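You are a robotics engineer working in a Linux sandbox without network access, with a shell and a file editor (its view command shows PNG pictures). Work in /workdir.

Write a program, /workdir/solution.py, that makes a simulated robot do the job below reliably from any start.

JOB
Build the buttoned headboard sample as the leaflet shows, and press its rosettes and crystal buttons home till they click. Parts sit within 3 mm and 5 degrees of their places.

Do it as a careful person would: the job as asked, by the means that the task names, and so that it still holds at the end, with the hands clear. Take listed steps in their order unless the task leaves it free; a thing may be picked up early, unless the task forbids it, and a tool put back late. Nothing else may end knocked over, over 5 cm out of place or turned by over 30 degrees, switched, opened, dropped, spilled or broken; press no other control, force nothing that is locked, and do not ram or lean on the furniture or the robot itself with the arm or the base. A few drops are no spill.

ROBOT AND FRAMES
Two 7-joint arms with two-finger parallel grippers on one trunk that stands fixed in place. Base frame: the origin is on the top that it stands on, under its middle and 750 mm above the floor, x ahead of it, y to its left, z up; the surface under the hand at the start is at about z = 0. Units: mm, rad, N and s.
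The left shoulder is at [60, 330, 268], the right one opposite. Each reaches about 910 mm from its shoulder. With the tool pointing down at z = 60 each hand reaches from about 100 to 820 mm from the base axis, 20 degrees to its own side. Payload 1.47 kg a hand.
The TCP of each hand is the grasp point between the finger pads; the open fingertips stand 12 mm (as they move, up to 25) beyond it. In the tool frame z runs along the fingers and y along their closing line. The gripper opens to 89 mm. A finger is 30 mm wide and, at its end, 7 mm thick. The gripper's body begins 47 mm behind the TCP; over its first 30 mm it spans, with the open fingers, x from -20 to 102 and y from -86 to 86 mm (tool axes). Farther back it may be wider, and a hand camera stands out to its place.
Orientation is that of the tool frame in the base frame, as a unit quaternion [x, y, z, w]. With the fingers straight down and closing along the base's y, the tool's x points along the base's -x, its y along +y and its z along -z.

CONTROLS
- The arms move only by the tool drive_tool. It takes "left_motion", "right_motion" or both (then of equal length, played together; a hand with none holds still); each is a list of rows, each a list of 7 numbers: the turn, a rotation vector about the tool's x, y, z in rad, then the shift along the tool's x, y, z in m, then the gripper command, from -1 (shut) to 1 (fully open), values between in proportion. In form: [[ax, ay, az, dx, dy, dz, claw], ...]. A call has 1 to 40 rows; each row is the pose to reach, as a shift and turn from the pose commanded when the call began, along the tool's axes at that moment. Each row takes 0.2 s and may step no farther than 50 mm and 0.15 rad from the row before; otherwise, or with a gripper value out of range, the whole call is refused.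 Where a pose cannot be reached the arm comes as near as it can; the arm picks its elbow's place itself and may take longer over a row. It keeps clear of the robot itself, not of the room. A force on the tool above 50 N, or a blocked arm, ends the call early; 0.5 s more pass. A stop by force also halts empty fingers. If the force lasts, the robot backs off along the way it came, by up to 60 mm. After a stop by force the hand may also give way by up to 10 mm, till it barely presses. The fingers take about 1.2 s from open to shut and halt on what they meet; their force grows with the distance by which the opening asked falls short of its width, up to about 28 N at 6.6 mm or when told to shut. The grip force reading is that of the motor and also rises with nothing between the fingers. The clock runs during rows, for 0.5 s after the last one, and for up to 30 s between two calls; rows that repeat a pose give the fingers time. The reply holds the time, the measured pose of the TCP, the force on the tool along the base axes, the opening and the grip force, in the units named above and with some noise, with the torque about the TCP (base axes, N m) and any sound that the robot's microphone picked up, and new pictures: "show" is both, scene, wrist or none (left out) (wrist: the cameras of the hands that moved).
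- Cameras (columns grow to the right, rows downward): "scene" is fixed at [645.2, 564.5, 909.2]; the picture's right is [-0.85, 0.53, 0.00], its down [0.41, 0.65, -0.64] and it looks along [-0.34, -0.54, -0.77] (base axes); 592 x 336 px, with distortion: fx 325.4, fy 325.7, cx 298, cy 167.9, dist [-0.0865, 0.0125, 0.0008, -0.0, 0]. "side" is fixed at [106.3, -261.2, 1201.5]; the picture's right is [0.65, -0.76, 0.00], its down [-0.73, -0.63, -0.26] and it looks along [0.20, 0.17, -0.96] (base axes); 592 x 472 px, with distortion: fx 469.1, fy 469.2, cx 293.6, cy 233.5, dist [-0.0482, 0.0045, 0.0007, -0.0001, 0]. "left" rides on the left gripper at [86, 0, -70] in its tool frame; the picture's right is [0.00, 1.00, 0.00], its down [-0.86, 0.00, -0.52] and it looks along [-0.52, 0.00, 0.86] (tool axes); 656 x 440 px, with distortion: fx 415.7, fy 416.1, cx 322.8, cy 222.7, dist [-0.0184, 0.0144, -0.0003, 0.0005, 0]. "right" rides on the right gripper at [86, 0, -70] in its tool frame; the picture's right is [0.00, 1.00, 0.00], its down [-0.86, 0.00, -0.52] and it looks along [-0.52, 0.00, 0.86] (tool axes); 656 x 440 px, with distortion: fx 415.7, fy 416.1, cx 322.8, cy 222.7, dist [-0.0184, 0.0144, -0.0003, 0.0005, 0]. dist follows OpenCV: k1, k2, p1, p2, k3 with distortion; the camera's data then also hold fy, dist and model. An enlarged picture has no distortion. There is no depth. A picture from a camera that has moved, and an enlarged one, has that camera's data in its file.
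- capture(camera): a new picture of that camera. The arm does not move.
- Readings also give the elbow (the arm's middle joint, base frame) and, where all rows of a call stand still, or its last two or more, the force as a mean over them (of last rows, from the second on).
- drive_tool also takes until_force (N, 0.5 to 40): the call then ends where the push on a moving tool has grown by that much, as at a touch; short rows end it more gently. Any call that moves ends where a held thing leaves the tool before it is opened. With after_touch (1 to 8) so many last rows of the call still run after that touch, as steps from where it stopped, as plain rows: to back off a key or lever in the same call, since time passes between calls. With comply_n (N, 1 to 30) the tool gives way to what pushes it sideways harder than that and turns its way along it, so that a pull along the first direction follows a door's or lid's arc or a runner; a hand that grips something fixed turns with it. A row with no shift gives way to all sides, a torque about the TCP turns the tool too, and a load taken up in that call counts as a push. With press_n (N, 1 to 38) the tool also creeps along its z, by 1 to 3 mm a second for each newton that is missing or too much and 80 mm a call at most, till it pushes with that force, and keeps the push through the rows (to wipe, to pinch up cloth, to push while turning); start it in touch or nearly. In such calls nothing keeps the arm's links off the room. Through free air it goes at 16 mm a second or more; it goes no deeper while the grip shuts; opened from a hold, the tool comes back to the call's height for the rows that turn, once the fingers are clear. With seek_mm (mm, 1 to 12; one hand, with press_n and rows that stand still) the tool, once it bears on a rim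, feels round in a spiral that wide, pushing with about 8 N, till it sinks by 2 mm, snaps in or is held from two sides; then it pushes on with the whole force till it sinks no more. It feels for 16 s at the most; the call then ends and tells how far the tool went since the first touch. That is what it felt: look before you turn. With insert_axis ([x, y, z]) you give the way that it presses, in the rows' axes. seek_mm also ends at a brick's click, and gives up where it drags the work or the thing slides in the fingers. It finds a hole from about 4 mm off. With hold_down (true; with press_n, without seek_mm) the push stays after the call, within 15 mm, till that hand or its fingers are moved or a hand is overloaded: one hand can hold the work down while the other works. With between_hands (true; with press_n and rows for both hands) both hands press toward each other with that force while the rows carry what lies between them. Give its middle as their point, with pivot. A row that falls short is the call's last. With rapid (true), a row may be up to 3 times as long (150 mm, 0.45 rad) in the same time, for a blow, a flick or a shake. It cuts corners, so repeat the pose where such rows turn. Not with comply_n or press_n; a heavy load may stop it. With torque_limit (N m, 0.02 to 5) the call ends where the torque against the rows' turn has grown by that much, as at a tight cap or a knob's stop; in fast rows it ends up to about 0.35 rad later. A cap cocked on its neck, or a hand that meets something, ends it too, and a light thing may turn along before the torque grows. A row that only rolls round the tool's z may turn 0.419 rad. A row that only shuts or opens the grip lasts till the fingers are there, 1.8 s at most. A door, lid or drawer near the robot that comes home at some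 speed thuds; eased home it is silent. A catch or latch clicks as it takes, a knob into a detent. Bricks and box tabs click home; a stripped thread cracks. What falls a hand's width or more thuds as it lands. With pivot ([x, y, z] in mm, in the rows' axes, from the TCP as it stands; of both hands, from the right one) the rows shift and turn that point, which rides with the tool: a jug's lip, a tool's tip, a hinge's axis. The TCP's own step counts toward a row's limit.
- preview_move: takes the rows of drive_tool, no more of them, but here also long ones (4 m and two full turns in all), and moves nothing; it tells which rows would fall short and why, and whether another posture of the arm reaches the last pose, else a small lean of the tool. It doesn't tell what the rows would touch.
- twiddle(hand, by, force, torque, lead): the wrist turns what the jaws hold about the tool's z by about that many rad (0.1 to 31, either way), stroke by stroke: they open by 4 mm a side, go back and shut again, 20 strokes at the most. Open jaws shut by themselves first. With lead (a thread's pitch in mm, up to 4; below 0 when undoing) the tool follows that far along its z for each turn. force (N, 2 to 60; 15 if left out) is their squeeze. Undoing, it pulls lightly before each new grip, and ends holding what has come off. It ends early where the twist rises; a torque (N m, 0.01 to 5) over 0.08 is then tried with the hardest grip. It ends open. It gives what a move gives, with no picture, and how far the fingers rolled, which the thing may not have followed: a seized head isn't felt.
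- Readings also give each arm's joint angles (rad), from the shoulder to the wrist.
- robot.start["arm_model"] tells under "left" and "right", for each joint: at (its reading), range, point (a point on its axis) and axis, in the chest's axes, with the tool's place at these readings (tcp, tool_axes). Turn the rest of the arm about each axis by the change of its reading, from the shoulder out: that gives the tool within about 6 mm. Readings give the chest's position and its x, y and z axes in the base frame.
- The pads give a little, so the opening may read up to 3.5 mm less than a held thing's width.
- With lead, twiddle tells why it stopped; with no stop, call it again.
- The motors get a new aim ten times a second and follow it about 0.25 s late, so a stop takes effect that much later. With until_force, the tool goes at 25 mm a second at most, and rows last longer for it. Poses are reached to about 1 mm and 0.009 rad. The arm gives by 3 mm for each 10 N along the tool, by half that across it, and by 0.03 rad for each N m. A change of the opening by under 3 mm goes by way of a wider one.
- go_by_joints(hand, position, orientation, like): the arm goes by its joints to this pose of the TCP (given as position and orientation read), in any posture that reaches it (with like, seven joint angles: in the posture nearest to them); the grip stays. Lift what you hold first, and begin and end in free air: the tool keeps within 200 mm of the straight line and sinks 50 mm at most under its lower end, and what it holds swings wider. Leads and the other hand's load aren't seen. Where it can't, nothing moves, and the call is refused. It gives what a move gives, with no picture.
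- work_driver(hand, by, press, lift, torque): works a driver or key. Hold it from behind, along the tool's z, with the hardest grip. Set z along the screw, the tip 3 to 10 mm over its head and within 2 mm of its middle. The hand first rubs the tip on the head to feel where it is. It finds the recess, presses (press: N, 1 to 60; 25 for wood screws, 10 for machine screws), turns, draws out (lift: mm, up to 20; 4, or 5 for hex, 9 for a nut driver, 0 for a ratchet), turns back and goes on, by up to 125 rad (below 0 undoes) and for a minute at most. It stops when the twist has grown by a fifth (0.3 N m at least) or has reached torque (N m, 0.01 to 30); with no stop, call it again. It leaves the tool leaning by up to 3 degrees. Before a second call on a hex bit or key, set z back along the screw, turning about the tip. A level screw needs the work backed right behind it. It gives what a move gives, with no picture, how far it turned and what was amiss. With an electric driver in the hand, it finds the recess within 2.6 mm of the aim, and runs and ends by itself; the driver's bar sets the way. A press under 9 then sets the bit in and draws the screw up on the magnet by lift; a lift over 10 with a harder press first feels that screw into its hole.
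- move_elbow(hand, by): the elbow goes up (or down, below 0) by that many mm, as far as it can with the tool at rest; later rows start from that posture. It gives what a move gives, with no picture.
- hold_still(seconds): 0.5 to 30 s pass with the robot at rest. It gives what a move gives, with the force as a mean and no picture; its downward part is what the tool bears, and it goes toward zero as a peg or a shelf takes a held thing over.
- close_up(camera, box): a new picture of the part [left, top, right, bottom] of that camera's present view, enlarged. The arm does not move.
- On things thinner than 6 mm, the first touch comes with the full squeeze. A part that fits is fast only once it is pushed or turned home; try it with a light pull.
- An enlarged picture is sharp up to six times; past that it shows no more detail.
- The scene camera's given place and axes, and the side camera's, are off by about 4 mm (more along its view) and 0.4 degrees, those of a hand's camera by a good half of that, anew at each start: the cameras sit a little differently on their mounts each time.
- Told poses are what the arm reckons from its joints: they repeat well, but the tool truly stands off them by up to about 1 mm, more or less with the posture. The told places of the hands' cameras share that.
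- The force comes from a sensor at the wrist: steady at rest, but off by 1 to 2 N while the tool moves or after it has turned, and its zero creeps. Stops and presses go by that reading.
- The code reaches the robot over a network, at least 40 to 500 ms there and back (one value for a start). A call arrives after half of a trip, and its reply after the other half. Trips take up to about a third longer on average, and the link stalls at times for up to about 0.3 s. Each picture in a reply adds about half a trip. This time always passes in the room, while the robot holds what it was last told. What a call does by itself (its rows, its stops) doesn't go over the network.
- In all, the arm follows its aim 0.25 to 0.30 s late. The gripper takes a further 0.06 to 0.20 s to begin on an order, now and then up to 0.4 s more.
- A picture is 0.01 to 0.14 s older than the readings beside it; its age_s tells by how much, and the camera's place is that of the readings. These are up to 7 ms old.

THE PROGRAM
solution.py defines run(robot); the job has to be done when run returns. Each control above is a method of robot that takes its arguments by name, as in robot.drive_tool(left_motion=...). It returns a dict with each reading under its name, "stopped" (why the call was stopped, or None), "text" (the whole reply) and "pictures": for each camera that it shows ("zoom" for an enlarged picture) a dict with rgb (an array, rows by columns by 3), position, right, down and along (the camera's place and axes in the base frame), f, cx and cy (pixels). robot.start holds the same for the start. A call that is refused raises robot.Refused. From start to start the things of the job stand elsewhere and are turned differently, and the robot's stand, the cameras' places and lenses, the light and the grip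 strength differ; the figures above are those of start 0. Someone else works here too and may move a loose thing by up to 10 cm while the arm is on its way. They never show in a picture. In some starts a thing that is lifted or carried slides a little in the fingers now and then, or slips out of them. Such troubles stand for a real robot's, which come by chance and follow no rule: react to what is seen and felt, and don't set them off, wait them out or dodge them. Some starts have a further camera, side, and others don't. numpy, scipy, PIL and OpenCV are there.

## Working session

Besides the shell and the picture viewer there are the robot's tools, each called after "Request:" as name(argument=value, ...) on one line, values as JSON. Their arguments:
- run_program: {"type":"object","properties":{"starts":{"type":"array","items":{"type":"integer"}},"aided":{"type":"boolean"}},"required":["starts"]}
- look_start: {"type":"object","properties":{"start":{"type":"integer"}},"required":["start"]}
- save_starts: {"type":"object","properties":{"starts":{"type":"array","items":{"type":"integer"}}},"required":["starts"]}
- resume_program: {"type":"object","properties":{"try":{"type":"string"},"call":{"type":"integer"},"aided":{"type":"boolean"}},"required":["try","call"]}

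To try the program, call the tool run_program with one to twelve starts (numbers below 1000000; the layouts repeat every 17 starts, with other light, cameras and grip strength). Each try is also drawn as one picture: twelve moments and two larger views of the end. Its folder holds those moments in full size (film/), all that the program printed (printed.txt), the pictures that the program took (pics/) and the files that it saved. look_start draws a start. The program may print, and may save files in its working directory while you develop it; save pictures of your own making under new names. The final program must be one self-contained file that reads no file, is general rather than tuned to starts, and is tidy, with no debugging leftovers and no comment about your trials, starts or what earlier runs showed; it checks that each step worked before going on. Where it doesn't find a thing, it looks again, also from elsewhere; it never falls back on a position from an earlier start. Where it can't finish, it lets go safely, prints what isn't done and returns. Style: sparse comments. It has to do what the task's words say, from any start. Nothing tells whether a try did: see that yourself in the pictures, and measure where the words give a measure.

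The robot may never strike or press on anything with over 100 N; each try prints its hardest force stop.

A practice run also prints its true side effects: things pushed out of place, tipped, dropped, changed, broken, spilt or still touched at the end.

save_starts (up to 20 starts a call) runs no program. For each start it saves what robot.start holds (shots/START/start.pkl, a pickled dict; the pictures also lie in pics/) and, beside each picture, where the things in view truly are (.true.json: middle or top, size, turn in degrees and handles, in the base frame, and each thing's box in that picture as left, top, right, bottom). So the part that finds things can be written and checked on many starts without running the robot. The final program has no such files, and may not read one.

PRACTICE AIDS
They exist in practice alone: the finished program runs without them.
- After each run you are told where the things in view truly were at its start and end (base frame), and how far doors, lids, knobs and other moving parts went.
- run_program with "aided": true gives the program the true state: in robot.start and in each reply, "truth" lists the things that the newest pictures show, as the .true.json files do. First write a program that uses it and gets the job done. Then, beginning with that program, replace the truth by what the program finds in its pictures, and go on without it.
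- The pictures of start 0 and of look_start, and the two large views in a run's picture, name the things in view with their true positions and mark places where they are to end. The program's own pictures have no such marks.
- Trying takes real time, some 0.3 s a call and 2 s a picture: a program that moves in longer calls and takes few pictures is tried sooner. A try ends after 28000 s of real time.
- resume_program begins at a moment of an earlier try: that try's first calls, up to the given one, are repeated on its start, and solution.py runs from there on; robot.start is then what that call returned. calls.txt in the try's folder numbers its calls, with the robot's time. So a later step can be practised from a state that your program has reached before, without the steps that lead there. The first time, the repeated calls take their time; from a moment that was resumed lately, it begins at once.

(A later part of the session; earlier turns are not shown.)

```bash
cd /workdir; ls; ls dev dev/src; wc -l dev/src/*.py solution.py; cat dev/build.sh; cat dev/debug.py; cat dev/brief.sh
```

```text
dev
pics
runs
shots
solution.py
start0
dev:
a.png
a.txt
b.png
b.txt
base.py
brief.sh
build.sh
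cam.py
collect.py
cover.py
cover2.py
data.py
debug.py
drops.py
e.sh
ed.py
found0.pkl
found1.pkl
found2.pkl
found3.pkl
found4.pkl
found5.pkl
found6.pkl
found7.pkl
found8.pkl
geo.py
geo2.py
geo3.py
he0.npy
head.py
kin.py
kin0.py
lg.py
m.png
m2.png
m_button0.png
m_button4.png
m_rosette0.png
mont.py
res28_0.pkl
res28_7.pkl
res_button0.pkl
res_long.pkl
res_rosette0.pkl
scenes0.png
scenes1.png
shapefit.py
sol.py
src
src_018
summ.py
t1.py
t10.py
t11.py
t12.py
t13.py
t14.py
t15.py
t16.py
t17.py
t18.py
t19.py
t2.py
t20.py
t21.py
t22.py
t23.py
t24.py
t25.py
t26.py
t27.py
t28.py
t29.py
t3.py
t30.py
t31.py
t4.py
t5.py
t6.py
t7.py
t8.py
t9.py
x_drop.py
x_flip.py
x_near.py
x_rail.py
x_seek.py

dev/src:
a_geometry.py
b_parts.py
c_hand_shape.py
d_view.py
e_fit.py
f_find.py
g_arm.py
h_plan.py
i_hand.py
j_job.py
   119 dev/src/a_geometry.py
   114 dev/src/b_parts.py
    56 dev/src/c_hand_shape.py
    69 dev/src/d_view.py
   200 dev/src/e_fit.py
   250 dev/src/f_find.py
    69 dev/src/g_arm.py
   193 dev/src/h_plan.py
   185 dev/src/i_hand.py
   628 dev/src/j_job.py
  1927 solution.py
  3810 total
#!/bin/bash
# build.sh [extra files...] : solution.py = src/*.py + extras ; build.sh final : strips #dbg lines
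cd /workdir; cat dev/src/*.py > dev/sol.py
if [ "$1" = final ]; then grep -v '#dbg$' dev/sol.py > solution.py; else cat dev/sol.py "$@" > solution.py; fi
echo 'def trace(*a): print(*a)' >> dev/sol.py


# ---- dev only
import pickle, sys
np.set_printoptions(precision=1, suppress=True, linewidth=200)
_state = {'calls': 0, 'clock': 0}
_fits = []
_out = open('trace.txt', 'w'); _print = print
def print(*a):
    _print(*a, file=_out); _out.flush()
def trace(*a):
    print(f"[{_state['calls']}]", *a)
class _Spy:
    def __init__(s, r): s.r = r; s.start = r.start; s.Refused = r.Refused
    def __getattr__(s, n):
        def f(**kw):
            o = getattr(s.r, n)(**kw); _state['calls'] += 1; _state['reply'] = o
            if o.get('heard'): trace('HEARD', o['heard'])
            st = o.get('stopped')
            if st and 'seek_mm' not in kw and ('until_force' not in kw or 'as much as was asked' not in st): trace('STOPPED', n, st[:200])
            return o
        return f
_look = Hand.look
def _looked(hand):
    v = _look(hand); v.id = _state['calls']; o = _state['reply']; p = dict(o['pictures'][hand.name])
    p['rgb'] = cv2.imencode('.jpg', p['rgb'][..., ::-1], [cv2.IMWRITE_JPEG_QUALITY, 97, cv2.IMWRITE_JPEG_SAMPLING_FACTOR, cv2.IMWRITE_JPEG_SAMPLING_FACTOR_444])[1]
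    _views[v.id] = (hand.name, p, hand.opening, o.get('truth')); _offsets[hand.name] = hand.offset
    return v
_views, _offsets = {}, {}
Hand.look = _looked
_fit = fit
def fit(views, parts, span, others=(), frame=None, search=True):
    out = _fit(views, parts, span, others, frame, search)
    who = sys._getframe(1).f_code.co_name
    if who not in ('confirm', 'find_leaflet', 'calibrate', 'find_board'):
        _fits.append((_state['calls'], who, [v.id for v in views], [(p.kind, p.T.copy()) for p in parts], span, [(p.kind, p.T.copy()) for p in others], frame, out))
    return out
_run = run
def run(robot):
    import time; t0 = time.process_time()
    try:
        _run(_Spy(robot)); print('cpu %.0f' % (time.process_time() - t0))
    finally:
        pickle.dump((_views, _offsets, _fits), open('log.pkl', 'wb'))
#!/bin/bash
# brief.sh RUNPREFIX : the unusual lines of each try
for d in $(ls -dv /workdir/runs/$1_start*); do echo "== $(basename $d) seated $(grep -c ' inspect ' $d/trace.txt)"
grep -E -v '^\[[0-9]+\] +(found .*True|survey|calibrated|board|locate|at grasp|in hand|track|inspect|pick|via|HEARD snap|SETBACK|insert .*False|press .*snap)|^cpu' $d/trace.txt | cut -c1-${2:-190} | head -${3:-14}; done
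```

```bash
cd /workdir; cat dev/src/j_job.py
```

```text
# ---------------------------------------------------------------- the job

SPIRAL = [np.sqrt(k) * np.array([np.cos(2.4 * k - 2.4), np.sin(2.4 * k - 2.4)]) for k in range(1, 13)]


class Stuck(Exception):
    """The job can't go on."""


class Job:
    def __init__(self, robot):
        self.robot, self.sounds = robot, []
        self.hands = [Hand(robot, name, self.sounds) for name in ('left', 'right')]
        self.board = self.holder = self.leaflet = self.lost = None
        self.loose, self.seated, self.barred = [], {}, []

    # ------------------------------------------------------------ what is where

    @property
    def room(self):
        """What stands round the work, with the walls behind the leaflet and beside the table."""
        back = self.leaflet.T[0, 3] + 190 if self.leaflet else 680
        side = min(-700, self.board.T[1, 3] - 850) if self.board else -700
        walls = [Part('wall', flat(back, 0)), Part('wall', flat(0, side, 0, -PI / 2))]
        return ROBOT + walls + [part for part in (self.leaflet, self.holder) if part]

    @property
    def work(self):
        """The board with all that is on it."""
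        if not self.board:
            return []
        dowels = [Part('dowel', self.board.T @ flat(x, y)) for x, y in DOWELS]
        return [self.board] + dowels + [Part(part.kind, self.board.T @ part.T) for part in self.seated.values()]

    @property
    def missing(self):
        kinds = [seat.kind for seat in SEATS if seat not in self.seated]
        for part in self.loose + [hand.load for hand in self.hands if hand.load]:
            kinds.remove(part.kind)
        return kinds

    def spare(self, kind):
        return [part for part in self.loose if part.kind == kind]

    def free_seats(self, kind):
        return [seat for seat in SEATS if seat.kind == kind and seat not in self.seated]

    def things(self, without=None):
        return [part for part in self.room + self.work + self.loose if part is not without and part.kind != 'wall']

    def obstacles(self, without=None):
        return Obstacles([part for part in self.room + self.work + self.loose if part is not without])

    @property
    def surroundings(self):
        """All that an arm must keep clear of, apart from the robot itself."""
        return Obstacles(self.room[len(ROBOT):] + self.work + self.loose)

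    def travel(self, hand, T, posture):
        """Brings the hand to T, with the other one out of the way."""
        for other in self.hands:
            if other is not hand:
                self.park(other)
        if not hand.travel(self.surroundings, T, posture):
            raise Setback('no free way')

    def park(self, hand):
        if not hand.parked:
            self.rise(hand)
            T = hand.station(95 if hand.side > 0 else 40, 425, 130, 330)
            hand.parked = hand.travel(self.surroundings, T, hand.arm.best_posture(T)[0])

    def rise(self, hand):
        if hand.T[2, 3] < TRAVEL_HEIGHT - 10 or COLUMNS.hand_gap(hand.T, 44) < 10:
            hand.move(*way_out(hand.T)[1:], until_force=15)

    # ------------------------------------------------------------ looking round

    def survey(self, low, high, skip=()):
        """Pictures that together show the table between the corners, from two sides where they can."""
        spots = lattice(zip((*low, 25), (*high, 25)), 20)
        reach = np.min([np.linalg.norm(spots[:, :2] - hand.arm.shoulder[:2], axis=1) for hand in self.hands], 0)
        spots = spots[(reach < 790) & (reach > 75) & (np.linalg.norm(spots[:, :2], axis=1) > 60)]
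        obstacles, stops, shows = self.obstacles(), [], []
        for hand in self.hands:
            for _, T, posture in hand.lookouts:
                if obstacles.hand_gap(T, 0) > 15 and not any(np.allclose(T, view.tool, atol=5) for view in skip):
                    stops.append((hand, T, posture))
                    shows.append(in_sight(T @ MOUNT, spots))
        shows, chosen = np.array(shows, float), []
        for turn in range(60):
            count = shows[chosen].sum(0)
            gain = shows @ np.select([count == 0, count == 1, count == 2], [1.0, 0.3, 0.05], 0)
            if gain.max() > min(18, len(spots) / 12):
                chosen.append(gain.argmax())
            elif chosen and turn < 40:
                chosen.pop(0)
        views = []
        for hand, T, posture in (stops[i] for i in sorted(chosen)):
            try:
                if not hand.load:
                    hand.open_to(2)
                self.travel(hand, T, posture)
                views.append(hand.look())
            except Setback:
                continue
        trace('survey', len(views))  #dbg
        return views

    def looks_round(self, hands, place, height):
        """Pictures of a place from this high, each from a side that is as new as can be."""
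        obstacles, options, yaws = self.obstacles(), [], []
        for hand, yaw, back, more in product(hands, np.arange(12) * PI / 6, (30, 80, 130), (0, 70)):
            T = pose((*place[:2] - back * np.array([np.cos(yaw), np.sin(yaw)]), height + more), downward(yaw))
            posture, strain = hand.arm.best_posture(T)
            if strain < 1.5 and obstacles.hand_gap(T, 89) > 25 and unblocked(T @ MOUNT, place[None])[0]:
                options.append((back / 300 + more / 150 + strain / 3, hand, yaw, T, posture))
        while options:
            options.sort(key=lambda o: min([abs(wrap(o[2] - yaw)) for yaw in yaws], default=0) - o[0] - 0.3 * o[1].parked)
            _, hand, yaw, T, posture = options.pop()
            try:
                self.travel(hand, T, posture)
            except Setback:
                continue
            yaws.append(yaw)
            if not hand.load:
                hand.open_to(FULL_OPENING)
            yield hand.look()

    def calibrate(self, hand):
        """Finds how the hand's camera truly sits, from three looks at the board's holes."""
        marks = np.array([(x, y, BOARD_TOP) for x, y in SOCKETS + DOWELS])
        views, seen = [], []
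        for view in islice(self.looks_round([hand], self.board.middle, 190), 8):
            board = Part('board', fit([view], [self.board], (9, 9, 0, 0, 0, 0.04))[0] @ self.board.T)
            D, share, _ = fit([view], [board], (3, 3, 5, 0.01, 0.01, 0.01))
            views.append(view)
            if share > 0.55:
                uv = view.pix(apply(D @ board.T, marks))
                shown = sample(view.clear, uv)[:, 0] > 0.99
                seen.append((view, marks[shown], uv[shown]))
                if len(seen) == 3:
                    break
        if len(seen) < 2:
            raise Setback("the board can't be made out from near")

        def errors(x):
            hand.offset[:] = twist(x[:6])
            T = self.board.T @ flat(x[6], x[7], 0, x[8])
            return np.concatenate([(view.pix(apply(T, P)) - uv).ravel() for view, P, uv in seen] + [x[:3] / 10, x[3:6] / 0.02])

        x = least_squares(errors, np.zeros(9), x_scale=[1, 1, 1, 0.003, 0.003, 0.003, 1, 1, 0.01]).x
        hand.offset[:] = twist(x[:6])
        trace('calibrated', hand.name, x[:3], x[3:6] * 1000, np.sqrt((errors(x) ** 2).mean()))  #dbg
        self.board.T = self.board.T @ flat(x[6], x[7], 0, x[8])
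        return views

    def table(self):
        if not self.board:
            return (-40, -720), (800, 900)
        return (-40, self.board.T[1, 3] - 640), (self.leaflet.T[0, 3] + 150, self.board.T[1, 3] + 640)

    def take_stock(self, views, low, high):
        """Adds the missing parts that the pictures show."""
        for family in (('pink pad', 'teal pad'), ('stile', 'rail'), ('rosette',), ('button',)):
            wanted = [kind for kind in self.missing if kind in family]
            for part in find(views, wanted, self.things(), low, high) if wanted else ():
                if part.score > 0.3 and part.kind in self.missing:
                    in_holder = self.holder and Obstacles([self.holder]).gap(apply(part.T, [(0, 0, 12)])) < 0
                    self.loose.append(Part(part.kind, raised(part.T, 6 if in_holder else 0)))
                (0.27 < part.score < 0.45) and trace('  found', part.kind, part.middle, round(part.score, 2), part.score > 0.3)  #dbg

    def first_look(self):
        views = []
        for _ in range(2):
            views += self.survey((200, -300), (620, 480), views)
            boards = find(views, ['board'], ROBOT, (0, -700), (800, 900))
            if boards and boards[0].score > 0.35:
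                break
        else:
            raise Setback("the board isn't to be seen")
        self.board = boards[0]
        self.leaflet = find_leaflet(views, self.board)
        for hand in self.hands[::-1]:
            views += self.calibrate(hand)
        views += self.survey(*self.table())
        self.holder = next((part for part in find(views, ['holder'], self.things(), *self.table()) if part.score > 0.3), None)
        trace('board', self.board.T[:3, 3], yaw_of(self.board.T), 'leaflet', self.leaflet.T[:3, 3], 'holder', self.holder and self.holder.middle)  #dbg
        self.take_stock(views, *self.table())
        tried = []
        for kind in self.missing:
            self.follow_up(kind, views, *self.table(), tried)

    def study(self, guess):
        """Finds from several near looks how a part lies, whichever way that is; None if there is no such part."""
        small = guess.kind in ROUND
        views = list(islice(self.looks_round(self.hands, guess.middle, guess.middle[2] + (130 if small else 190)), 4))
        if len(views) < 2:
            return None
        if small:
            nearer = suspects(views, guess.kind, self.things(), guess.middle[:2] - 60, guess.middle[:2] + 60)
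            guess = next((other for other in nearer if apart(other.T, guess.T) < 28), guess)
        part, around = (any_round_pose if small else any_long_pose)(views, guess, self.things()), self.obstacles()
        borne = part.lowest < 4 or around.gap(apply(part.T, part.shape.cloud)) < 8
        trace('study', guess.kind, guess.middle, '%.2f ->' % guess.score, part.middle, 'lean %.2f low %.1f score %.2f' % (part.lean, part.lowest, part.score), borne, len(views))  #dbg
        if part.score < 0.38 or part.lowest < -5 or not borne or around.gap(part.middle[None]) < 1:
            return None
        part.studied = True
        return part.moved(part.middle, least_turn(part.T[:3, 2], (0, 0, 1))) if part.lean < 0.07 else part

    def follow_up(self, kind, views, low, high, tried):
        """Takes a near look at the likeliest places that the pictures show; gives the part, if one lies there."""
        likely = [guess for guess in suspects(views, kind, self.things(), low, high)
                  if guess.score > 0.3 and all(other.kind != kind or apart(guess.T, other.T) > 20 for other in tried)]
        trace('suspects', kind, [(guess.middle, round(float(guess.score), 2)) for guess in likely[:4]])  #dbg
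        for guess in likely[:3]:
            tried.append(guess)
            part = self.study(guess)
            if part:
                self.loose.append(part)
                return part

    def search(self, kind, near=None):
        """Looks for a part round the place where it was lost and, if no other is left, all over the table."""
        areas, views, tried = [] if self.spare(kind) else [self.table()] * 2, [], []
        if near is not None:
            reach, (low, high) = 190 + SHAPES[kind].size[0] / 2, self.table()
            areas.insert(0, (np.maximum(low, near[:2] - reach), np.minimum(high, near[:2] + reach)))
        for low, high in areas:
            known = len(self.loose)
            views += self.survey(low, high, views)
            self.check_board(views)
            part = self.follow_up(kind, views, low, high, tried)
            if part:
                return self.adopt(part)
            self.take_stock(views, low, high)
            if any(part.kind == kind for part in self.loose[known:]):
                return
        if not self.spare(kind):
            raise Stuck(f'no further {kind} is to be found')

    def adopt(self, part):
        """A part that has fallen into a seat only needs pressing."""
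        local = Part(part.kind, inv(self.board.T) @ part.T)
        for seat in self.free_seats(part.kind):
            askew = part.kind not in ROUND and abs(np.sin(yaw_of(local.T) - yaw_of(seat.T))) > 0.04
            if apart(local.T, seat.T) < 3 and local.T[2, 3] < seat.T[2, 3] + 12 and local.lean < 0.2 and not askew:
                home = Part(seat.kind, seat.T)
                if self.press(None, home):
                    self.loose.remove(part)
                    self.seated[seat] = home

    # ------------------------------------------------------------ taking a part

    def choose(self, kind):
        """The next part to take and its seat: fallen ones first, and by way of the table if they can't go there directly."""
        spare = self.spare(kind)
        fallen = [part for part in spare if part.studied]
        for parts in filter(None, (fallen, [part for part in spare if part not in fallen])):
            plan, seat = self.pair_up(parts, self.free_seats(kind))
            aside = self.aside(parts) if not plan or plan.cost > 7 else None
            if aside and (not plan or aside.cost + 5 < plan.cost):
                return aside, None
            if plan:
                return plan, seat
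        if self.barred:
            self.barred.clear()
            return self.choose(kind)
        near = Obstacles(spare)
        aside = self.aside([other for other in self.loose if other.kind != kind and near.gap(apply(other.T, other.shape.cloud)) < 25])
        if not aside:
            raise Stuck(f'no hand gets at a {kind}')
        return aside, None

    def aside(self, parts):
        """A plan to lay one of the parts on a free spot."""
        for part in parts:
            obstacles = self.obstacles(part)
            plan = best_plan(self.hands, part, obstacles, obstacles, self.rests(part.kind, obstacles), self.barred)
            if plan:
                return plan

    def pair_up(self, parts, seats):
        """Shares the seats out among the parts by reach, and plans for the pair that is easiest now."""
        efforts = np.array([[min(hand.effort(part.middle) + hand.effort(place) for hand in self.hands)
                             + np.linalg.norm(part.middle - place) / 1000
                             for place in (apply(self.board.T, seat.middle) for seat in seats)] for part in parts])
        shared = sorted(zip(*linear_sum_assignment(efforts)), key=lambda pair: efforts[pair])
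        plans = []
        for i, j in shared + [(i, efforts[i].argmin()) for i, j in shared if j != efforts[i].argmin()]:
            around = Obstacles(self.room + [other for other in self.loose if other is not parts[i]])
            plan = best_plan(self.hands, parts[i], self.obstacles(parts[i]), around, seat_goals(self.board, seats[j]), self.barred)
            if plan:
< truncated lines 294-336 >
...e.size[0] / 2, self.obstacles()
        for shift in range(0, 150, 10):
            U = pose(shift * along) @ T
            if obstacles.hand_gap(U, round(hand.opening)) < 5:
                return None
            _, down, ahead = apply(inv(U @ MOUNT), end)
            if down > -0.45 * ahead:
                return U if hand.reaches(U) else None

    def pick(self, plan):
        hand, part = plan.hand, plan.part

        def way():
            return way_out(part.T @ inv(plan.grip))

        def approach(*poses, step=5.0):
            if hand.move(*poses, step=step, until_force=5):
                raise self.lose(part, f'the hand met something on its way to the {part.kind}')

        trace('pick', hand.name, part.kind, part.middle, 'cost %.1f' % plan.cost, 'tilt %.2f' % np.arccos(min(1, -way()[0][2, 2])), 'lean %.2f' % part.lean, plan.width, plan.opening, plan.posture)  #dbg
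        self.barred.append((hand, way()[0]))
        self.travel(hand, way()[3], plan.posture)
        hand.open_to(plan.opening)
        self.locate(hand.look(), part)
        if not hand.reaches(*way()[2::-1]):
            raise Setback(f"the arm can't get down to the {part.kind}")
        over_end = self.over_end(hand, part, way()[2]) if part.kind in BARS else None
        if over_end is not None:
            approach(over_end)
            self.locate(hand.look(), part)
        approach(*way()[2:0:-1])
        self.locate(hand.look(), part, part.kind not in BARS)
        hand.settle(way()[1], 1.0)
        approach(way()[0], step=2.5)
        grip = inv(hand.T) @ part.T
        trace('at grasp', (inv(way()[0]) @ hand.T)[:3, 3])  #dbg
        hand.open_to(0)
        if abs(hand.opening - plan.width + 1) > 3:
            hand.open_to(plan.opening)
            raise self.lose(part, f'the fingers missed the {part.kind}')
        self.loose.remove(part)
        self.sounds.clear()
        hand.load, hand.width = Part(part.kind, centred(part.kind, grip)), plan.width
        if hand.move(way()[1], step=5, until_force=12):
            hand.lay_down()
            raise Setback(f'the {part.kind} caught on something', part)
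        self.barred.pop()
        if hand.move(*way()[2:], until_force=12):
            raise Setback(f'the {part.kind} met something on its way')

    # ------------------------------------------------------------ seating a part

    def track(self, view, hiding=(), least=0.55):
        """The board's pose as this picture has it, or None."""
        work, frame = self.work, pose(view.tool[:3, 3] * (1, 1, 0))
        D, share, count = fit([view], work, (4, 4, 2, 0.008, 0.008, 0.015), work + self.loose + list(hiding), frame)
        T = D @ self.board.T
        trace('track', T[:3, 3] - self.board.T[:3, 3], turn_between(self.board.T, T) * 1000, 'share %.2f n %d' % (share, count))  #dbg
        if share > least:
            self.board.T = flat(*T[:2, 3], 0, yaw_of(T))
            return T

    def check_board(self, views):
        """Finds the work anew if the pictures show that it has been moved."""
        spots = apply(self.board.T, lattice(((-200, 200), (-230, 230), (20, 20)), 30))
        views = sorted((view for view in views if in_sight(view.T, spots).mean() > 0.3), key=lambda view: -in_sight(view.T, spots).sum())

        def fitted(T, views, count, span):
            parts = [Part(part.kind, T @ inv(self.board.T) @ part.T) for part in self.work if count or part.kind != 'dowel']
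            D, share, _ = fit(views, parts if count else parts[:9], span, parts)
            return Part('board', D @ T, share)

        if not views:
            return False
        best = fitted(self.board.T, views[:2], True, (6, 6, 0, 0, 0, 0.03))
        if best.score < 0.5:
            starts = product(range(-90, 91, 45), range(-90, 91, 45), (-0.25, 0, 0.25))
            rough = [fitted(self.board.T @ flat(x, y, 0, turn), views[:1], False, (24, 24, 0, 0, 0, 0.13)) for x, y, turn in starts]
            rough.sort(key=lambda board: -board.score)
            best = max((fitted(board.T, views[:2], True, (6, 6, 0, 0, 0, 0.03)) for board in rough[:4]), key=lambda board: board.score)
        trace('board again', best.T[:3, 3] - self.board.T[:3, 3], 'share %.2f' % best.score)  #dbg
        if best.score > 0.5:
            self.board.T = best.T
        return best.score > 0.5

    def find_board(self, hand):
        """Looks at the work from high above."""
        self.rise(hand)
        views, obstacles = [], self.obstacles()
        stops = [stop for stop in hand.lookouts if obstacles.hand_gap(stop[1], 0) > 15]
        spots = apply(self.board.T, lattice(((-200, 200), (-230, 230), (20, 20)), 30))
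        for _, T, posture in sorted(stops, key=lambda stop: -in_sight(stop[1] @ MOUNT, spots).sum())[:12]:
            if len(views) < 2 and hand.travel(self.surroundings, T, posture):
                views.append(hand.look())
        self.check_board(views)

    def carry(self, hand, goals, around, height):
        """Brings the load this high over the easiest of the goals, anew if it has swung; gives that goal and a picture."""
        for _ in range(3):
            grip = hand.load.T
            _, goal, posture = put_choice(hand.arm, hand.joints, around, grip, hand.width, goals(grip, hand.width))
            if goal is None:
                break
            self.travel(hand, way_out(goal @ inv(grip))[3], posture)
            if hand.move(raised(goal @ inv(grip), height), until_force=8, step=5):
                raise Setback(f'the {hand.load.kind} met something on its way')
            view = hand.look()
            seen = in_fingers(view, hand.load)
            trace('in hand', hand.load.kind, seen is not None and (Part(hand.load.kind, seen).middle - hand.load.middle, Rotation.from_matrix(seen[:3, :3] @ grip[:3, :3].T).as_rotvec() * 1000))  #dbg
            hand.load.T = grip if seen is None else seen
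            if np.linalg.norm(turn_between(grip, hand.load.T)) < 0.1:
                return goal, view
            self.rise(hand)
        raise Setback(f"the {hand.load.kind} can't be put there as it is held")

    def set_down(self, hand):
        """Lays the load on a free spot of the table, or failing that where it is."""
        kind, obstacles = hand.load.kind, self.obstacles()
        try:
            self.carry(hand, self.rests(kind, obstacles), obstacles, 30)
        except Setback:
            if not hand.load:
                raise
        self.lost = hand.held
        trace('set down', kind, self.lost.middle, 'lean %.2f slant %.2f' % (self.lost.lean, slant(hand.T)))  #dbg
        hand.lay_down()

    def aim(self, hand, seat):
        """Brings the load over its seat; gives the board's pose as seen from there, and the goal in the board's axes."""
        for least in (0.55, 0.45, 0.35):
            goal, view = self.carry(hand, seat_goals(self.board, seat), Obstacles(self.room + self.loose), ENTRY[seat.kind] + 40)
            local = inv(self.board.T) @ goal
            board = self.track(view, [Part(seat.kind, view.tool @ hand.load.T)], least)
            if board is not None:
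                return board, local
            self.find_board(hand)
        raise Setback("the board can't be made out from near")

    def put(self, hand, seat):
        kind = seat.kind
        for _ in range(2):
            board, local = self.aim(hand, seat)
            if self.insert(hand, kind, board @ local @ inv(hand.load.T), board[:3, :2] @ np.sign(seat.T[:2, 3])):
                break
            self.rise(hand)
        else:
            raise Setback(f"the {kind} won't go in")
        hand.release()
        part = Part(kind, local)
        seen = None if kind in ROUND else self.inspect(hand, part)
        if not seen and not self.press(hand, part):
            raise Setback(f"the {kind} isn't home", Part(kind, self.board.T @ local))
        self.seated[seat] = seen or part

    def insert(self, hand, kind, T, outward):
        """Lowers the load toward the tool pose T; where it lands on a flat, it tries the places round about."""
        release = release_height(kind, T, hand.width)
        T = pose(0.6 * outward * (kind in BARS)) @ T
        aim, level, pokes = T, np.inf, []
        hand.move(raised(T, ENTRY[kind] + 6), step=10, until_force=8)
        for _ in range(14):
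            hand.settle(raised(aim, min(level, ENTRY[kind] + 1) + 4))
            hand.lower(T[2, 3] + release)
            height = hand.T[2, 3] - T[2, 3]
            trace('insert', kind, 'off', hand.T[:2, 3] - T[:2, 3], 'height %.1f release %.1f' % (height, release), height > release + 2)  #dbg
            if kind in BARS and height < 7.5:
                return hand.bed(T[2, 3] + release, outward)
            if height < release + 2:
                return True
            if height < level - 5:
                inside = height < ENTRY[kind] - 5
                spacing = (0.6, 0.6) if inside or 'pad' in kind else (2.2, 1.0) if kind in BARS else (1.4, 1.4)
                middle = pose((*hand.T[:2, 3], T[2, 3]), T[:3, :3]) if np.isfinite(level) else T
                level, pokes = height, [flat(*T[:2, :2] @ (spacing * poke)) @ middle for poke in SPIRAL]
            if not pokes:
                break
            aim = pokes.pop(0)
            hand.move(raised(hand.T, max(level, height) + 5 - height), step=3)
        return False

    def inspect(self, hand, part):
        """Looks how a bar or pad sits; gives it in the board's axes if it is home, else None."""
        view = hand.look()
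        board = self.track(view, [Part(part.kind, self.board.T @ part.T)])
        board = self.board.T if board is None else board
        D, share, _ = fit([view], [Part(part.kind, board @ part.T)], (3, 3, 4, 0.04, 0.04, 0.02), self.work)
        seen = inv(board) @ D @ board @ part.T
        trace('inspect', part.kind, seen[:3, 3] - part.T[:3, 3], turn_between(part.T, seen) * 1000, 'share %.2f' % share, self.sounds)  #dbg
        if share > 0.65 and apart(seen, part.T) < 2.8 and seen[2, 3] < part.T[2, 3] + 1.5 and np.linalg.norm(turn_between(part.T, seen)) < 0.03:
            return Part(part.kind, flat(*seen[:2, 3], part.T[2, 3], yaw_of(seen)))

    def pressing_pose(self, part, yaw, tilt=0.0):
        """The tool's pose when the shut fingertips bear on the part's middle, with it home."""
        top = apply(self.board.T @ part.T, (0, 0, part.shape.size[2]))
        return pose(top, downward(yaw, tilt)) @ pose((-12 * np.sign(tilt), 0, -fingertip(0) - 3.5 * abs(tilt)))

    def come_to_press(self, part):
        """Brings the hand that reaches the part best over it; gives that hand and its yaw and tilt."""
        for hand in self.hands:
            self.rise(hand)
        around, options = Obstacles(self.room + [other for other in self.loose if apart(other.T, self.board.T @ part.T) > 5]), []
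        for hand, yaw, tilt in product(self.hands, np.arange(12) * PI / 6, (0, -0.2, 0.2)):
            way = way_out(self.pressing_pose(part, yaw, tilt))
            posture, strain = hand.arm.best_posture(way[3], way[0])
            if strain < 6:
                cost = strain + 8 * abs(tilt) + hand.effort(way[0][:3, 3]) + cramped(min(around.hand_gap(T, 0) for T in way))
                options.append((cost, hand, yaw, tilt, way, posture))
        for cost, hand, yaw, tilt, way, posture in sorted(options, key=lambda option: option[0])[:4]:
            if np.isfinite(cost):
                hand.open_to(44)
                self.travel(hand, way[3], posture)
                if hand.reaches(*way[2::-1]):
                    hand.move(way[2])
                    self.track(hand.look(), [Part(part.kind, self.board.T @ part.T)])
                    return hand, yaw, tilt
        raise Setback(f'no hand gets at the {part.kind} to press it', Part(part.kind, self.board.T @ part.T))

    def press(self, hand, part):
        """Presses the part with shut fingertips, of this hand if it has room; tells whether it is home."""
        T = self.pressing_pose(part, yaw_of(hand.T) + PI) if hand else None
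        if not hand or Obstacles(self.room + self.loose).hand_gap(T, 0) < 5 or not hand.reaches(raised(T, 18), raised(T, -3)):
            hand, yaw, tilt = self.come_to_press(part)
            T = self.pressing_pose(part, yaw, tilt)
        hand.open_to(0)
        hand.move(raised(T, 22), until_force=8, step=10)
        for force in (10, 18):
            hand.settle(raised(T, 16), 1.0)
            touched = hand.move(raised(T, -8), step=1, until_force=force)
            height = hand.T[2, 3] - T[2, 3]
            trace('press', 'height %.1f' % height, touched, self.sounds)  #dbg
            hand.move(raised(hand.T, 12), step=5)
            clicked, level = self.sounds[-1:] == ['snap'], -3 < height < (1 if part.kind in ROUND else 2)
            if touched and (clicked or level and force > 10):
                self.sounds.clear()
                return True
        return False

    # ------------------------------------------------------------ the whole job

    def advance(self, kind):
        """Takes the next step toward seating a part of this kind."""
        for hand in self.hands:
            self.rise(hand)
        holding = [hand for hand in self.hands if hand.load]
        if holding:
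            self.set_down(holding[0])
        elif self.lost and self.lost.kind in self.missing:
            lost, self.lost = self.lost, None
            self.search(lost.kind, lost.middle)
        elif not self.spare(kind):
            self.search(kind)
        else:
            plan, seat = self.choose(kind)
            self.pick(plan)
            if seat:
                self.put(plan.hand, seat)

    def fill(self, kind):
        """Seats one more part of this kind."""
        free = len(self.free_seats(kind))
        for _ in range(24):
            try:
                self.advance(kind)
            except (Setback, self.robot.Refused) as setback:
                print(f'{kind}: {setback}')
                trace('SETBACK')  #dbg
                self.lost = getattr(setback, 'lost', None) or self.lost
            if len(self.free_seats(kind)) < free:
                return
        raise Stuck(f"a {kind} can't be seated")

    def withdraw(self):
        """Lets go of what is still held and takes the hands away."""
        for hand in self.hands:
            with suppress(Setback, self.robot.Refused):
                if hand.load:
                    self.set_down(hand)
        for hand in self.hands:
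            with suppress(Setback, self.robot.Refused):
                self.park(hand)


def run(robot):
    job = Job(robot)
    try:
        job.first_look()
        for seat in SEATS:
            job.fill(seat.kind)
    except (Stuck, Setback, robot.Refused) as reason:
        print(f'Stopped: {reason}.')
    job.withdraw()
    left = Counter(seat.kind for seat in SEATS if seat not in job.seated)
    print('Not seated: ' + ', '.join(f'{count} x {kind}' for kind, count in left.items()) if left else 'The headboard is built.')
```

```bash
cd /workdir; sed -n 290,340p dev/src/j_job.py; cat dev/src/i_hand.py
```

```text
        for i, j in shared + [(i, efforts[i].argmin()) for i, j in shared if j != efforts[i].argmin()]:
            around = Obstacles(self.room + [other for other in self.loose if other is not parts[i]])
            plan = best_plan(self.hands, parts[i], self.obstacles(parts[i]), around, seat_goals(self.board, seats[j]), self.barred)
            if plan:
                plans.append((plan.cost + 3 * ((i, j) not in shared), plan, seats[j]))
                if plan.cost < 1.5:
                    break
        return min(plans, key=lambda option: option[0], default=(0, None, None))[1:]

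    def rests(self, kind, obstacles):
        """Goals on those spots of the table that are clear of other things and handy for both arms."""
        y = self.board.T[1, 3]
        grid = lattice(((200, self.leaflet.T[0, 3] - 80), (y - 480, y + 480), (15, 15)), 25)
        room = obstacles.distances(grid, slice(None)).min(0)
        efforts = np.sort([[hand.effort(p) for hand in self.hands] for p in grid]) @ (1, 0.05)
        spots = []
        for i in np.argsort(efforts - np.minimum(room, 70 + SHAPES[kind].size[0] / 3) / 25):
            if len(spots) < 6 and all(np.linalg.norm(grid[i, :2] - spot) > 70 for spot in spots):
                spots.append(grid[i, :2])
        return rest_goals(self.hands, obstacles, kind, spots)

    def lose(self, part, why):
        """Forgets where the part is; gives the setback that has it looked for."""
        self.loose.remove(part)
        return Setback(why, part)

    def locate(self, view, part, lengthwise=True):
        """Fits a loose part to a near picture; one that has been studied may be hard to see from here."""
        if part.kind == 'button':
            axes, shifts = axes_near(part.T[:3, 2], 0.55, 0.08), lattice(((-8, 8), (-8, 8), (0, 0)), 0.5)
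            seen = follow_button(view, part, axes, shifts, self.things(part))
            fits = seen.score > 0.13 and seen.T[:3, 2] @ part.T[:3, 2] > np.cos(0.2)
        else:
            span = (7 * lengthwise, 7, 0, 0, 0, 0 if part.kind in ROUND else 0.05)
            D, share, _ = fit([view], [part], span, self.things(part), pose(part.middle, rz(yaw_of(part.T))))
            seen = Part(part.kind, D @ part.T, share)
            fits = seen.score > 0.4
        trace('locate', part.kind, seen.middle, 'moved', seen.middle - part.middle, 'score %.2f alike %.2f' % (seen.score, resemblance(view, view.clear, seen, 0.2)), fits)  #dbg
        if fits and resemblance(view, view.clear, seen, 0.2) > 0.3:
            part.T = seen.T
        elif not part.studied:
            raise self.lose(part, f"the {part.kind} isn't as it was")

    def over_end(self, hand, part, T):
        """The pose T, moved along a bar till the camera looks straight down on its end; None where there is no room."""
        along = part.T[:3, 0] * np.sign(part.T[:3, 0] @ T[:3, 0])
        end, obstacles = part.middle + along * part.shape.size[0] / 2, self.obstacles()
        for shift in range(0, 150, 10):
            U = pose(shift * along) @ T
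            if obstacles.hand_gap(U, round(hand.opening)) < 5:
                return None
# ---------------------------------------------------------------- moving a hand

class Setback(Exception):
    """A step went otherwise than it should; `lost` is a part that has to be looked for, where it last was."""

    def __init__(self, text, lost=None):
        super().__init__(text)
        self.lost = lost


class Hand:
    """One arm and its gripper; `load` is the part that it holds, in the tool's axes, and `width` how thick it is there."""

    def __init__(self, robot, name, sounds):
        self.robot, self.name, self.sounds = robot, name, sounds
        self.arm = Arm(robot.start['arm_model'][name], robot.start['chest position'])
        self.side = np.sign(self.arm.shoulder[1])
        self.offset = np.eye(4)
        self.claw, self.load, self.width, self.parked = 1.0, None, 0, False
        self.read(robot.start)

    def read(self, reply):
        def get(key):
            return np.array(reply[f'{self.name}_{key}'], float)

        self.T = pose(get('position'), Rotation.from_quat(get('orientation')).as_matrix())
        self.joints, self.force, self.opening = get('joint angles'), get('ft_force'), float(get('opening'))
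        self.stopped = reply.get('stopped')
        self.torque = get('ft_torque') * 1000  #dbg
        self.sounds += [sound for sound in ('pop', 'snap') if sound in str(reply.get('heard', ''))]
        if self.load and self.opening < max(self.width - 6, 0.3 * self.width):
            lost, self.load = self.held, None
            raise Setback(f'the {lost.kind} slipped out', lost)

    @property
    def held(self):
        return Part(self.load.kind, self.T @ self.load.T)

    @property
    def points(self):
        """Points all over the hand and its load, in the tool's axes."""
        load = [apply(self.load.T, self.load.shape.cloud)] if self.load else []
        return np.vstack([finger_points(round(self.opening))[::5], body_points(round(self.opening))] + load)

    def rows(self, poses, step):
        rows, last = [], self.T
        for T in poses:
            shift, turn = T[:3, 3] - last[:3, 3], turn_between(last, T)
            count = int(max(np.linalg.norm(shift) / step, np.linalg.norm(turn) / 0.1)) + 1
            for share in np.arange(1, count + 1) / count:
                row = inv(self.T) @ pose(last[:3, 3] + share * shift, last[:3, :3] @ Rotation.from_rotvec(share * turn).as_matrix())
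                rows.append([*Rotation.from_matrix(row[:3, :3]).as_rotvec().tolist(), *(row[:3, 3] / 1000).tolist(), self.claw])
            last = T
        return rows

    def move(self, *poses, step=30.0, **options):
        """Goes straight from pose to pose; tells whether it was stopped."""
        rows = self.rows(poses, step)
        self.parked = False
        self.read(self.robot.drive_tool(**{f'{self.name}_motion': rows[:40]}, **options))
        if len(rows) > 40 and not self.stopped:
            return self.move(poses[-1], step=step, **options)
        return bool(self.stopped)

    def reaches(self, *poses):
        reply = self.robot.preview_move(**{f'{self.name}_motion': self.rows(poses, 30)[:40]})
        'every row is in reach' in reply['text'] or trace('preview', reply['text'][:300])  #dbg
        return 'every row is in reach' in reply['text']

    def settle(self, T, within=0.5):
        for _ in range(4):
            if apart(self.T, T) < within and np.linalg.norm(turn_between(self.T, T)) < 0.008 * within:
                return
            self.move(pose(self.T[:3, 3] + 0.8 * (T[:3, 3] - self.T[:3, 3]), T[:3, :3]))

    def open_to(self, opening):
        claw = float(np.clip(2 * opening / FULL_OPENING - 1, -1, 1))
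        if claw != self.claw:
            self.claw = claw
            self.move(self.T)

    def release(self):
        self.load = None
        self.open_to(self.width + 10)
        self.move(raised(self.T, 20), step=5)
        self.move(raised(self.T, 60))

    def lay_down(self):
        """Goes straight down till the load rests on what is there, and lets go."""
        drop = min(self.held.lowest + 1.5, lowest_finger(self.T, self.width) - 1.5)
        self.move(raised(self.T, -drop), step=max(2, drop / 35), until_force=4)
        self.release()

    def look(self):
        picture = self.robot.capture(camera=self.name)['pictures'][self.name]
        return View(picture, self.offset, self.opening)

    def free_way(self, obstacles, start, end):
        """Whether the hand and its load stay clear while the joints turn evenly from one posture to the other."""
        count = int(np.abs(end - start).max() / 0.1) + 3
        _, _, axes, places = self.arm.joints_at(np.linspace(start, end, count))
        if places[:, 2].min() < min(places[0, 2], places[-1, 2]) - 40:
            return False
        for things, margin in ((obstacles, 25), (COLUMNS, 15)):
            gaps = [things.gap(apply(pose(p, R), self.points)) for p, R in zip(places, axes)]
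            if min(gaps) < min(gaps[0] - 3, gaps[-1] - 3, margin):
                return False
        return True

    def swing(self, T, posture):
        try:
            reply = self.robot.go_by_joints(hand=self.name, position=T[:3, 3].tolist(), like=posture.tolist(),
                                            orientation=Rotation.from_matrix(T[:3, :3]).as_quat().tolist())
        except self.robot.Refused as refusal:
            self.refusals = getattr(self, 'refusals', 0) + 1; self.refusals < 30 and trace('refused', self.T[:3, 3], self.joints, T[:3, 3], posture)  #dbg
            return False
        self.parked = False
        self.read(reply)
        return not self.stopped

    def travel(self, obstacles, T, posture):
        """Goes to T by the joints, over a stop on the way if need be; tells whether it got there."""
        if self.free_way(obstacles, self.joints, posture) and self.swing(T, posture):
            return True
        middle = (self.joints + posture) / 2
        _, _, axes, place = (value[0] for value in self.arm.joints_at(middle[None]))
        halfway = [pose((*place[:2] + (ahead, 0), height), axes) for ahead, height in product((0, 90), (240, 320))]
        stops = [(U, self.arm.best_posture(U, like=posture)[0]) for U in halfway] + [stop[1:] for stop in self.lookouts]
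        stops = sorted((stop for stop in stops if stop[1] is not None), key=lambda stop: np.abs(stop[1] - middle).sum())
        for U, between in stops[:40]:
            if min(things.gap(apply(U, self.points)) for things in (obstacles, COLUMNS)) < 30:
                continue
            if self.free_way(obstacles, self.joints, between) and self.free_way(obstacles, between, posture):
                trace('via', U[:3, 3])  #dbg
                if self.swing(U, between):
                    return self.swing(T, posture)
        return False

    def lower(self, floor):
        """Lowers the load till the tool is at this height, giving way to chamfers; stops where it lands on a flat."""
        self.read(self.robot.hold_still(seconds=0.5))
        rest = self.force
        while self.T[2, 3] > floor + 0.7 and self.move(raised(self.T, floor - self.T[2, 3]), step=1.2, until_force=4):
            touch, push = self.T[2, 3], np.zeros(3)
            for _ in range(12):
                give = 0.6 * push[:2] / max(1, np.linalg.norm(push[:2]) / 1.4)
                self.move(*[flat(*give, -0.9) @ self.T] * 3)
                push = self.force - rest
                trace('      step %.1f' % (self.T[2, 3] - floor), self.T[:2, 3], push)  #dbg
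                if push[2] > 5.5 or self.T[2, 3] < floor + 0.7:
                    return
                if self.T[2, 3] < touch - 2 and push[2] < 1.5:
                    break
            else:
                return

    def bed(self, floor, outward):
        """Pushes a bar home that is on its dowels, bearing outward on them so that the laps clear each other."""
        for out, along in ((2, 0), (1.5, 1.2), (1, -2.4), (1.5, 1.2), (-3, 0)):
            lifted = raised(self.T, 2.5)
            aside = pose(out * outward + along * np.cross(outward, (0, 0, 1))) @ lifted
            self.move(lifted, aside, raised(aside, floor - aside[2, 3]), step=1, until_force=12)
            trace('   bed %.1f' % (self.T[2, 3] - floor), self.T[:2, 3] - lifted[:2, 3], self.force, self.stopped)  #dbg
            if self.T[2, 3] < floor + 2.5:
                return True
        return False

    def effort(self, p):
        """How hard a place is to work at: far from this arm's shoulder, or near the other's."""
        own, other = (np.linalg.norm(p[:2] - self.arm.shoulder[:2] * (1, side)) for side in (1, -1))
        return (max(0, own - 580) / 90) ** 2 + (max(0, 290 - other) / 60) ** 2

    def station(self, bearing, distance, turn, height=300.0):
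        """A pose given from the shoulder, with angles counted away from the other arm."""
        bearing, turn = self.side * np.radians([bearing, turn])
        return pose((*self.arm.shoulder[:2] + distance * np.array([np.cos(bearing), np.sin(bearing)]), height), downward(bearing + turn))

    @cached_property
    def lookouts(self):
        """Easy places high over the table, as (strain, pose, posture)."""
        poses = [self.station(*place) for place in product(range(-75, 106, 15), (300, 380, 460), range(30, 360, 30))]
        stops = [(*self.arm.best_posture(T), T) for T in poses if T[0, 3] < 520]
        return [(strain, T, posture) for posture, strain, T in stops if strain < 1]
```

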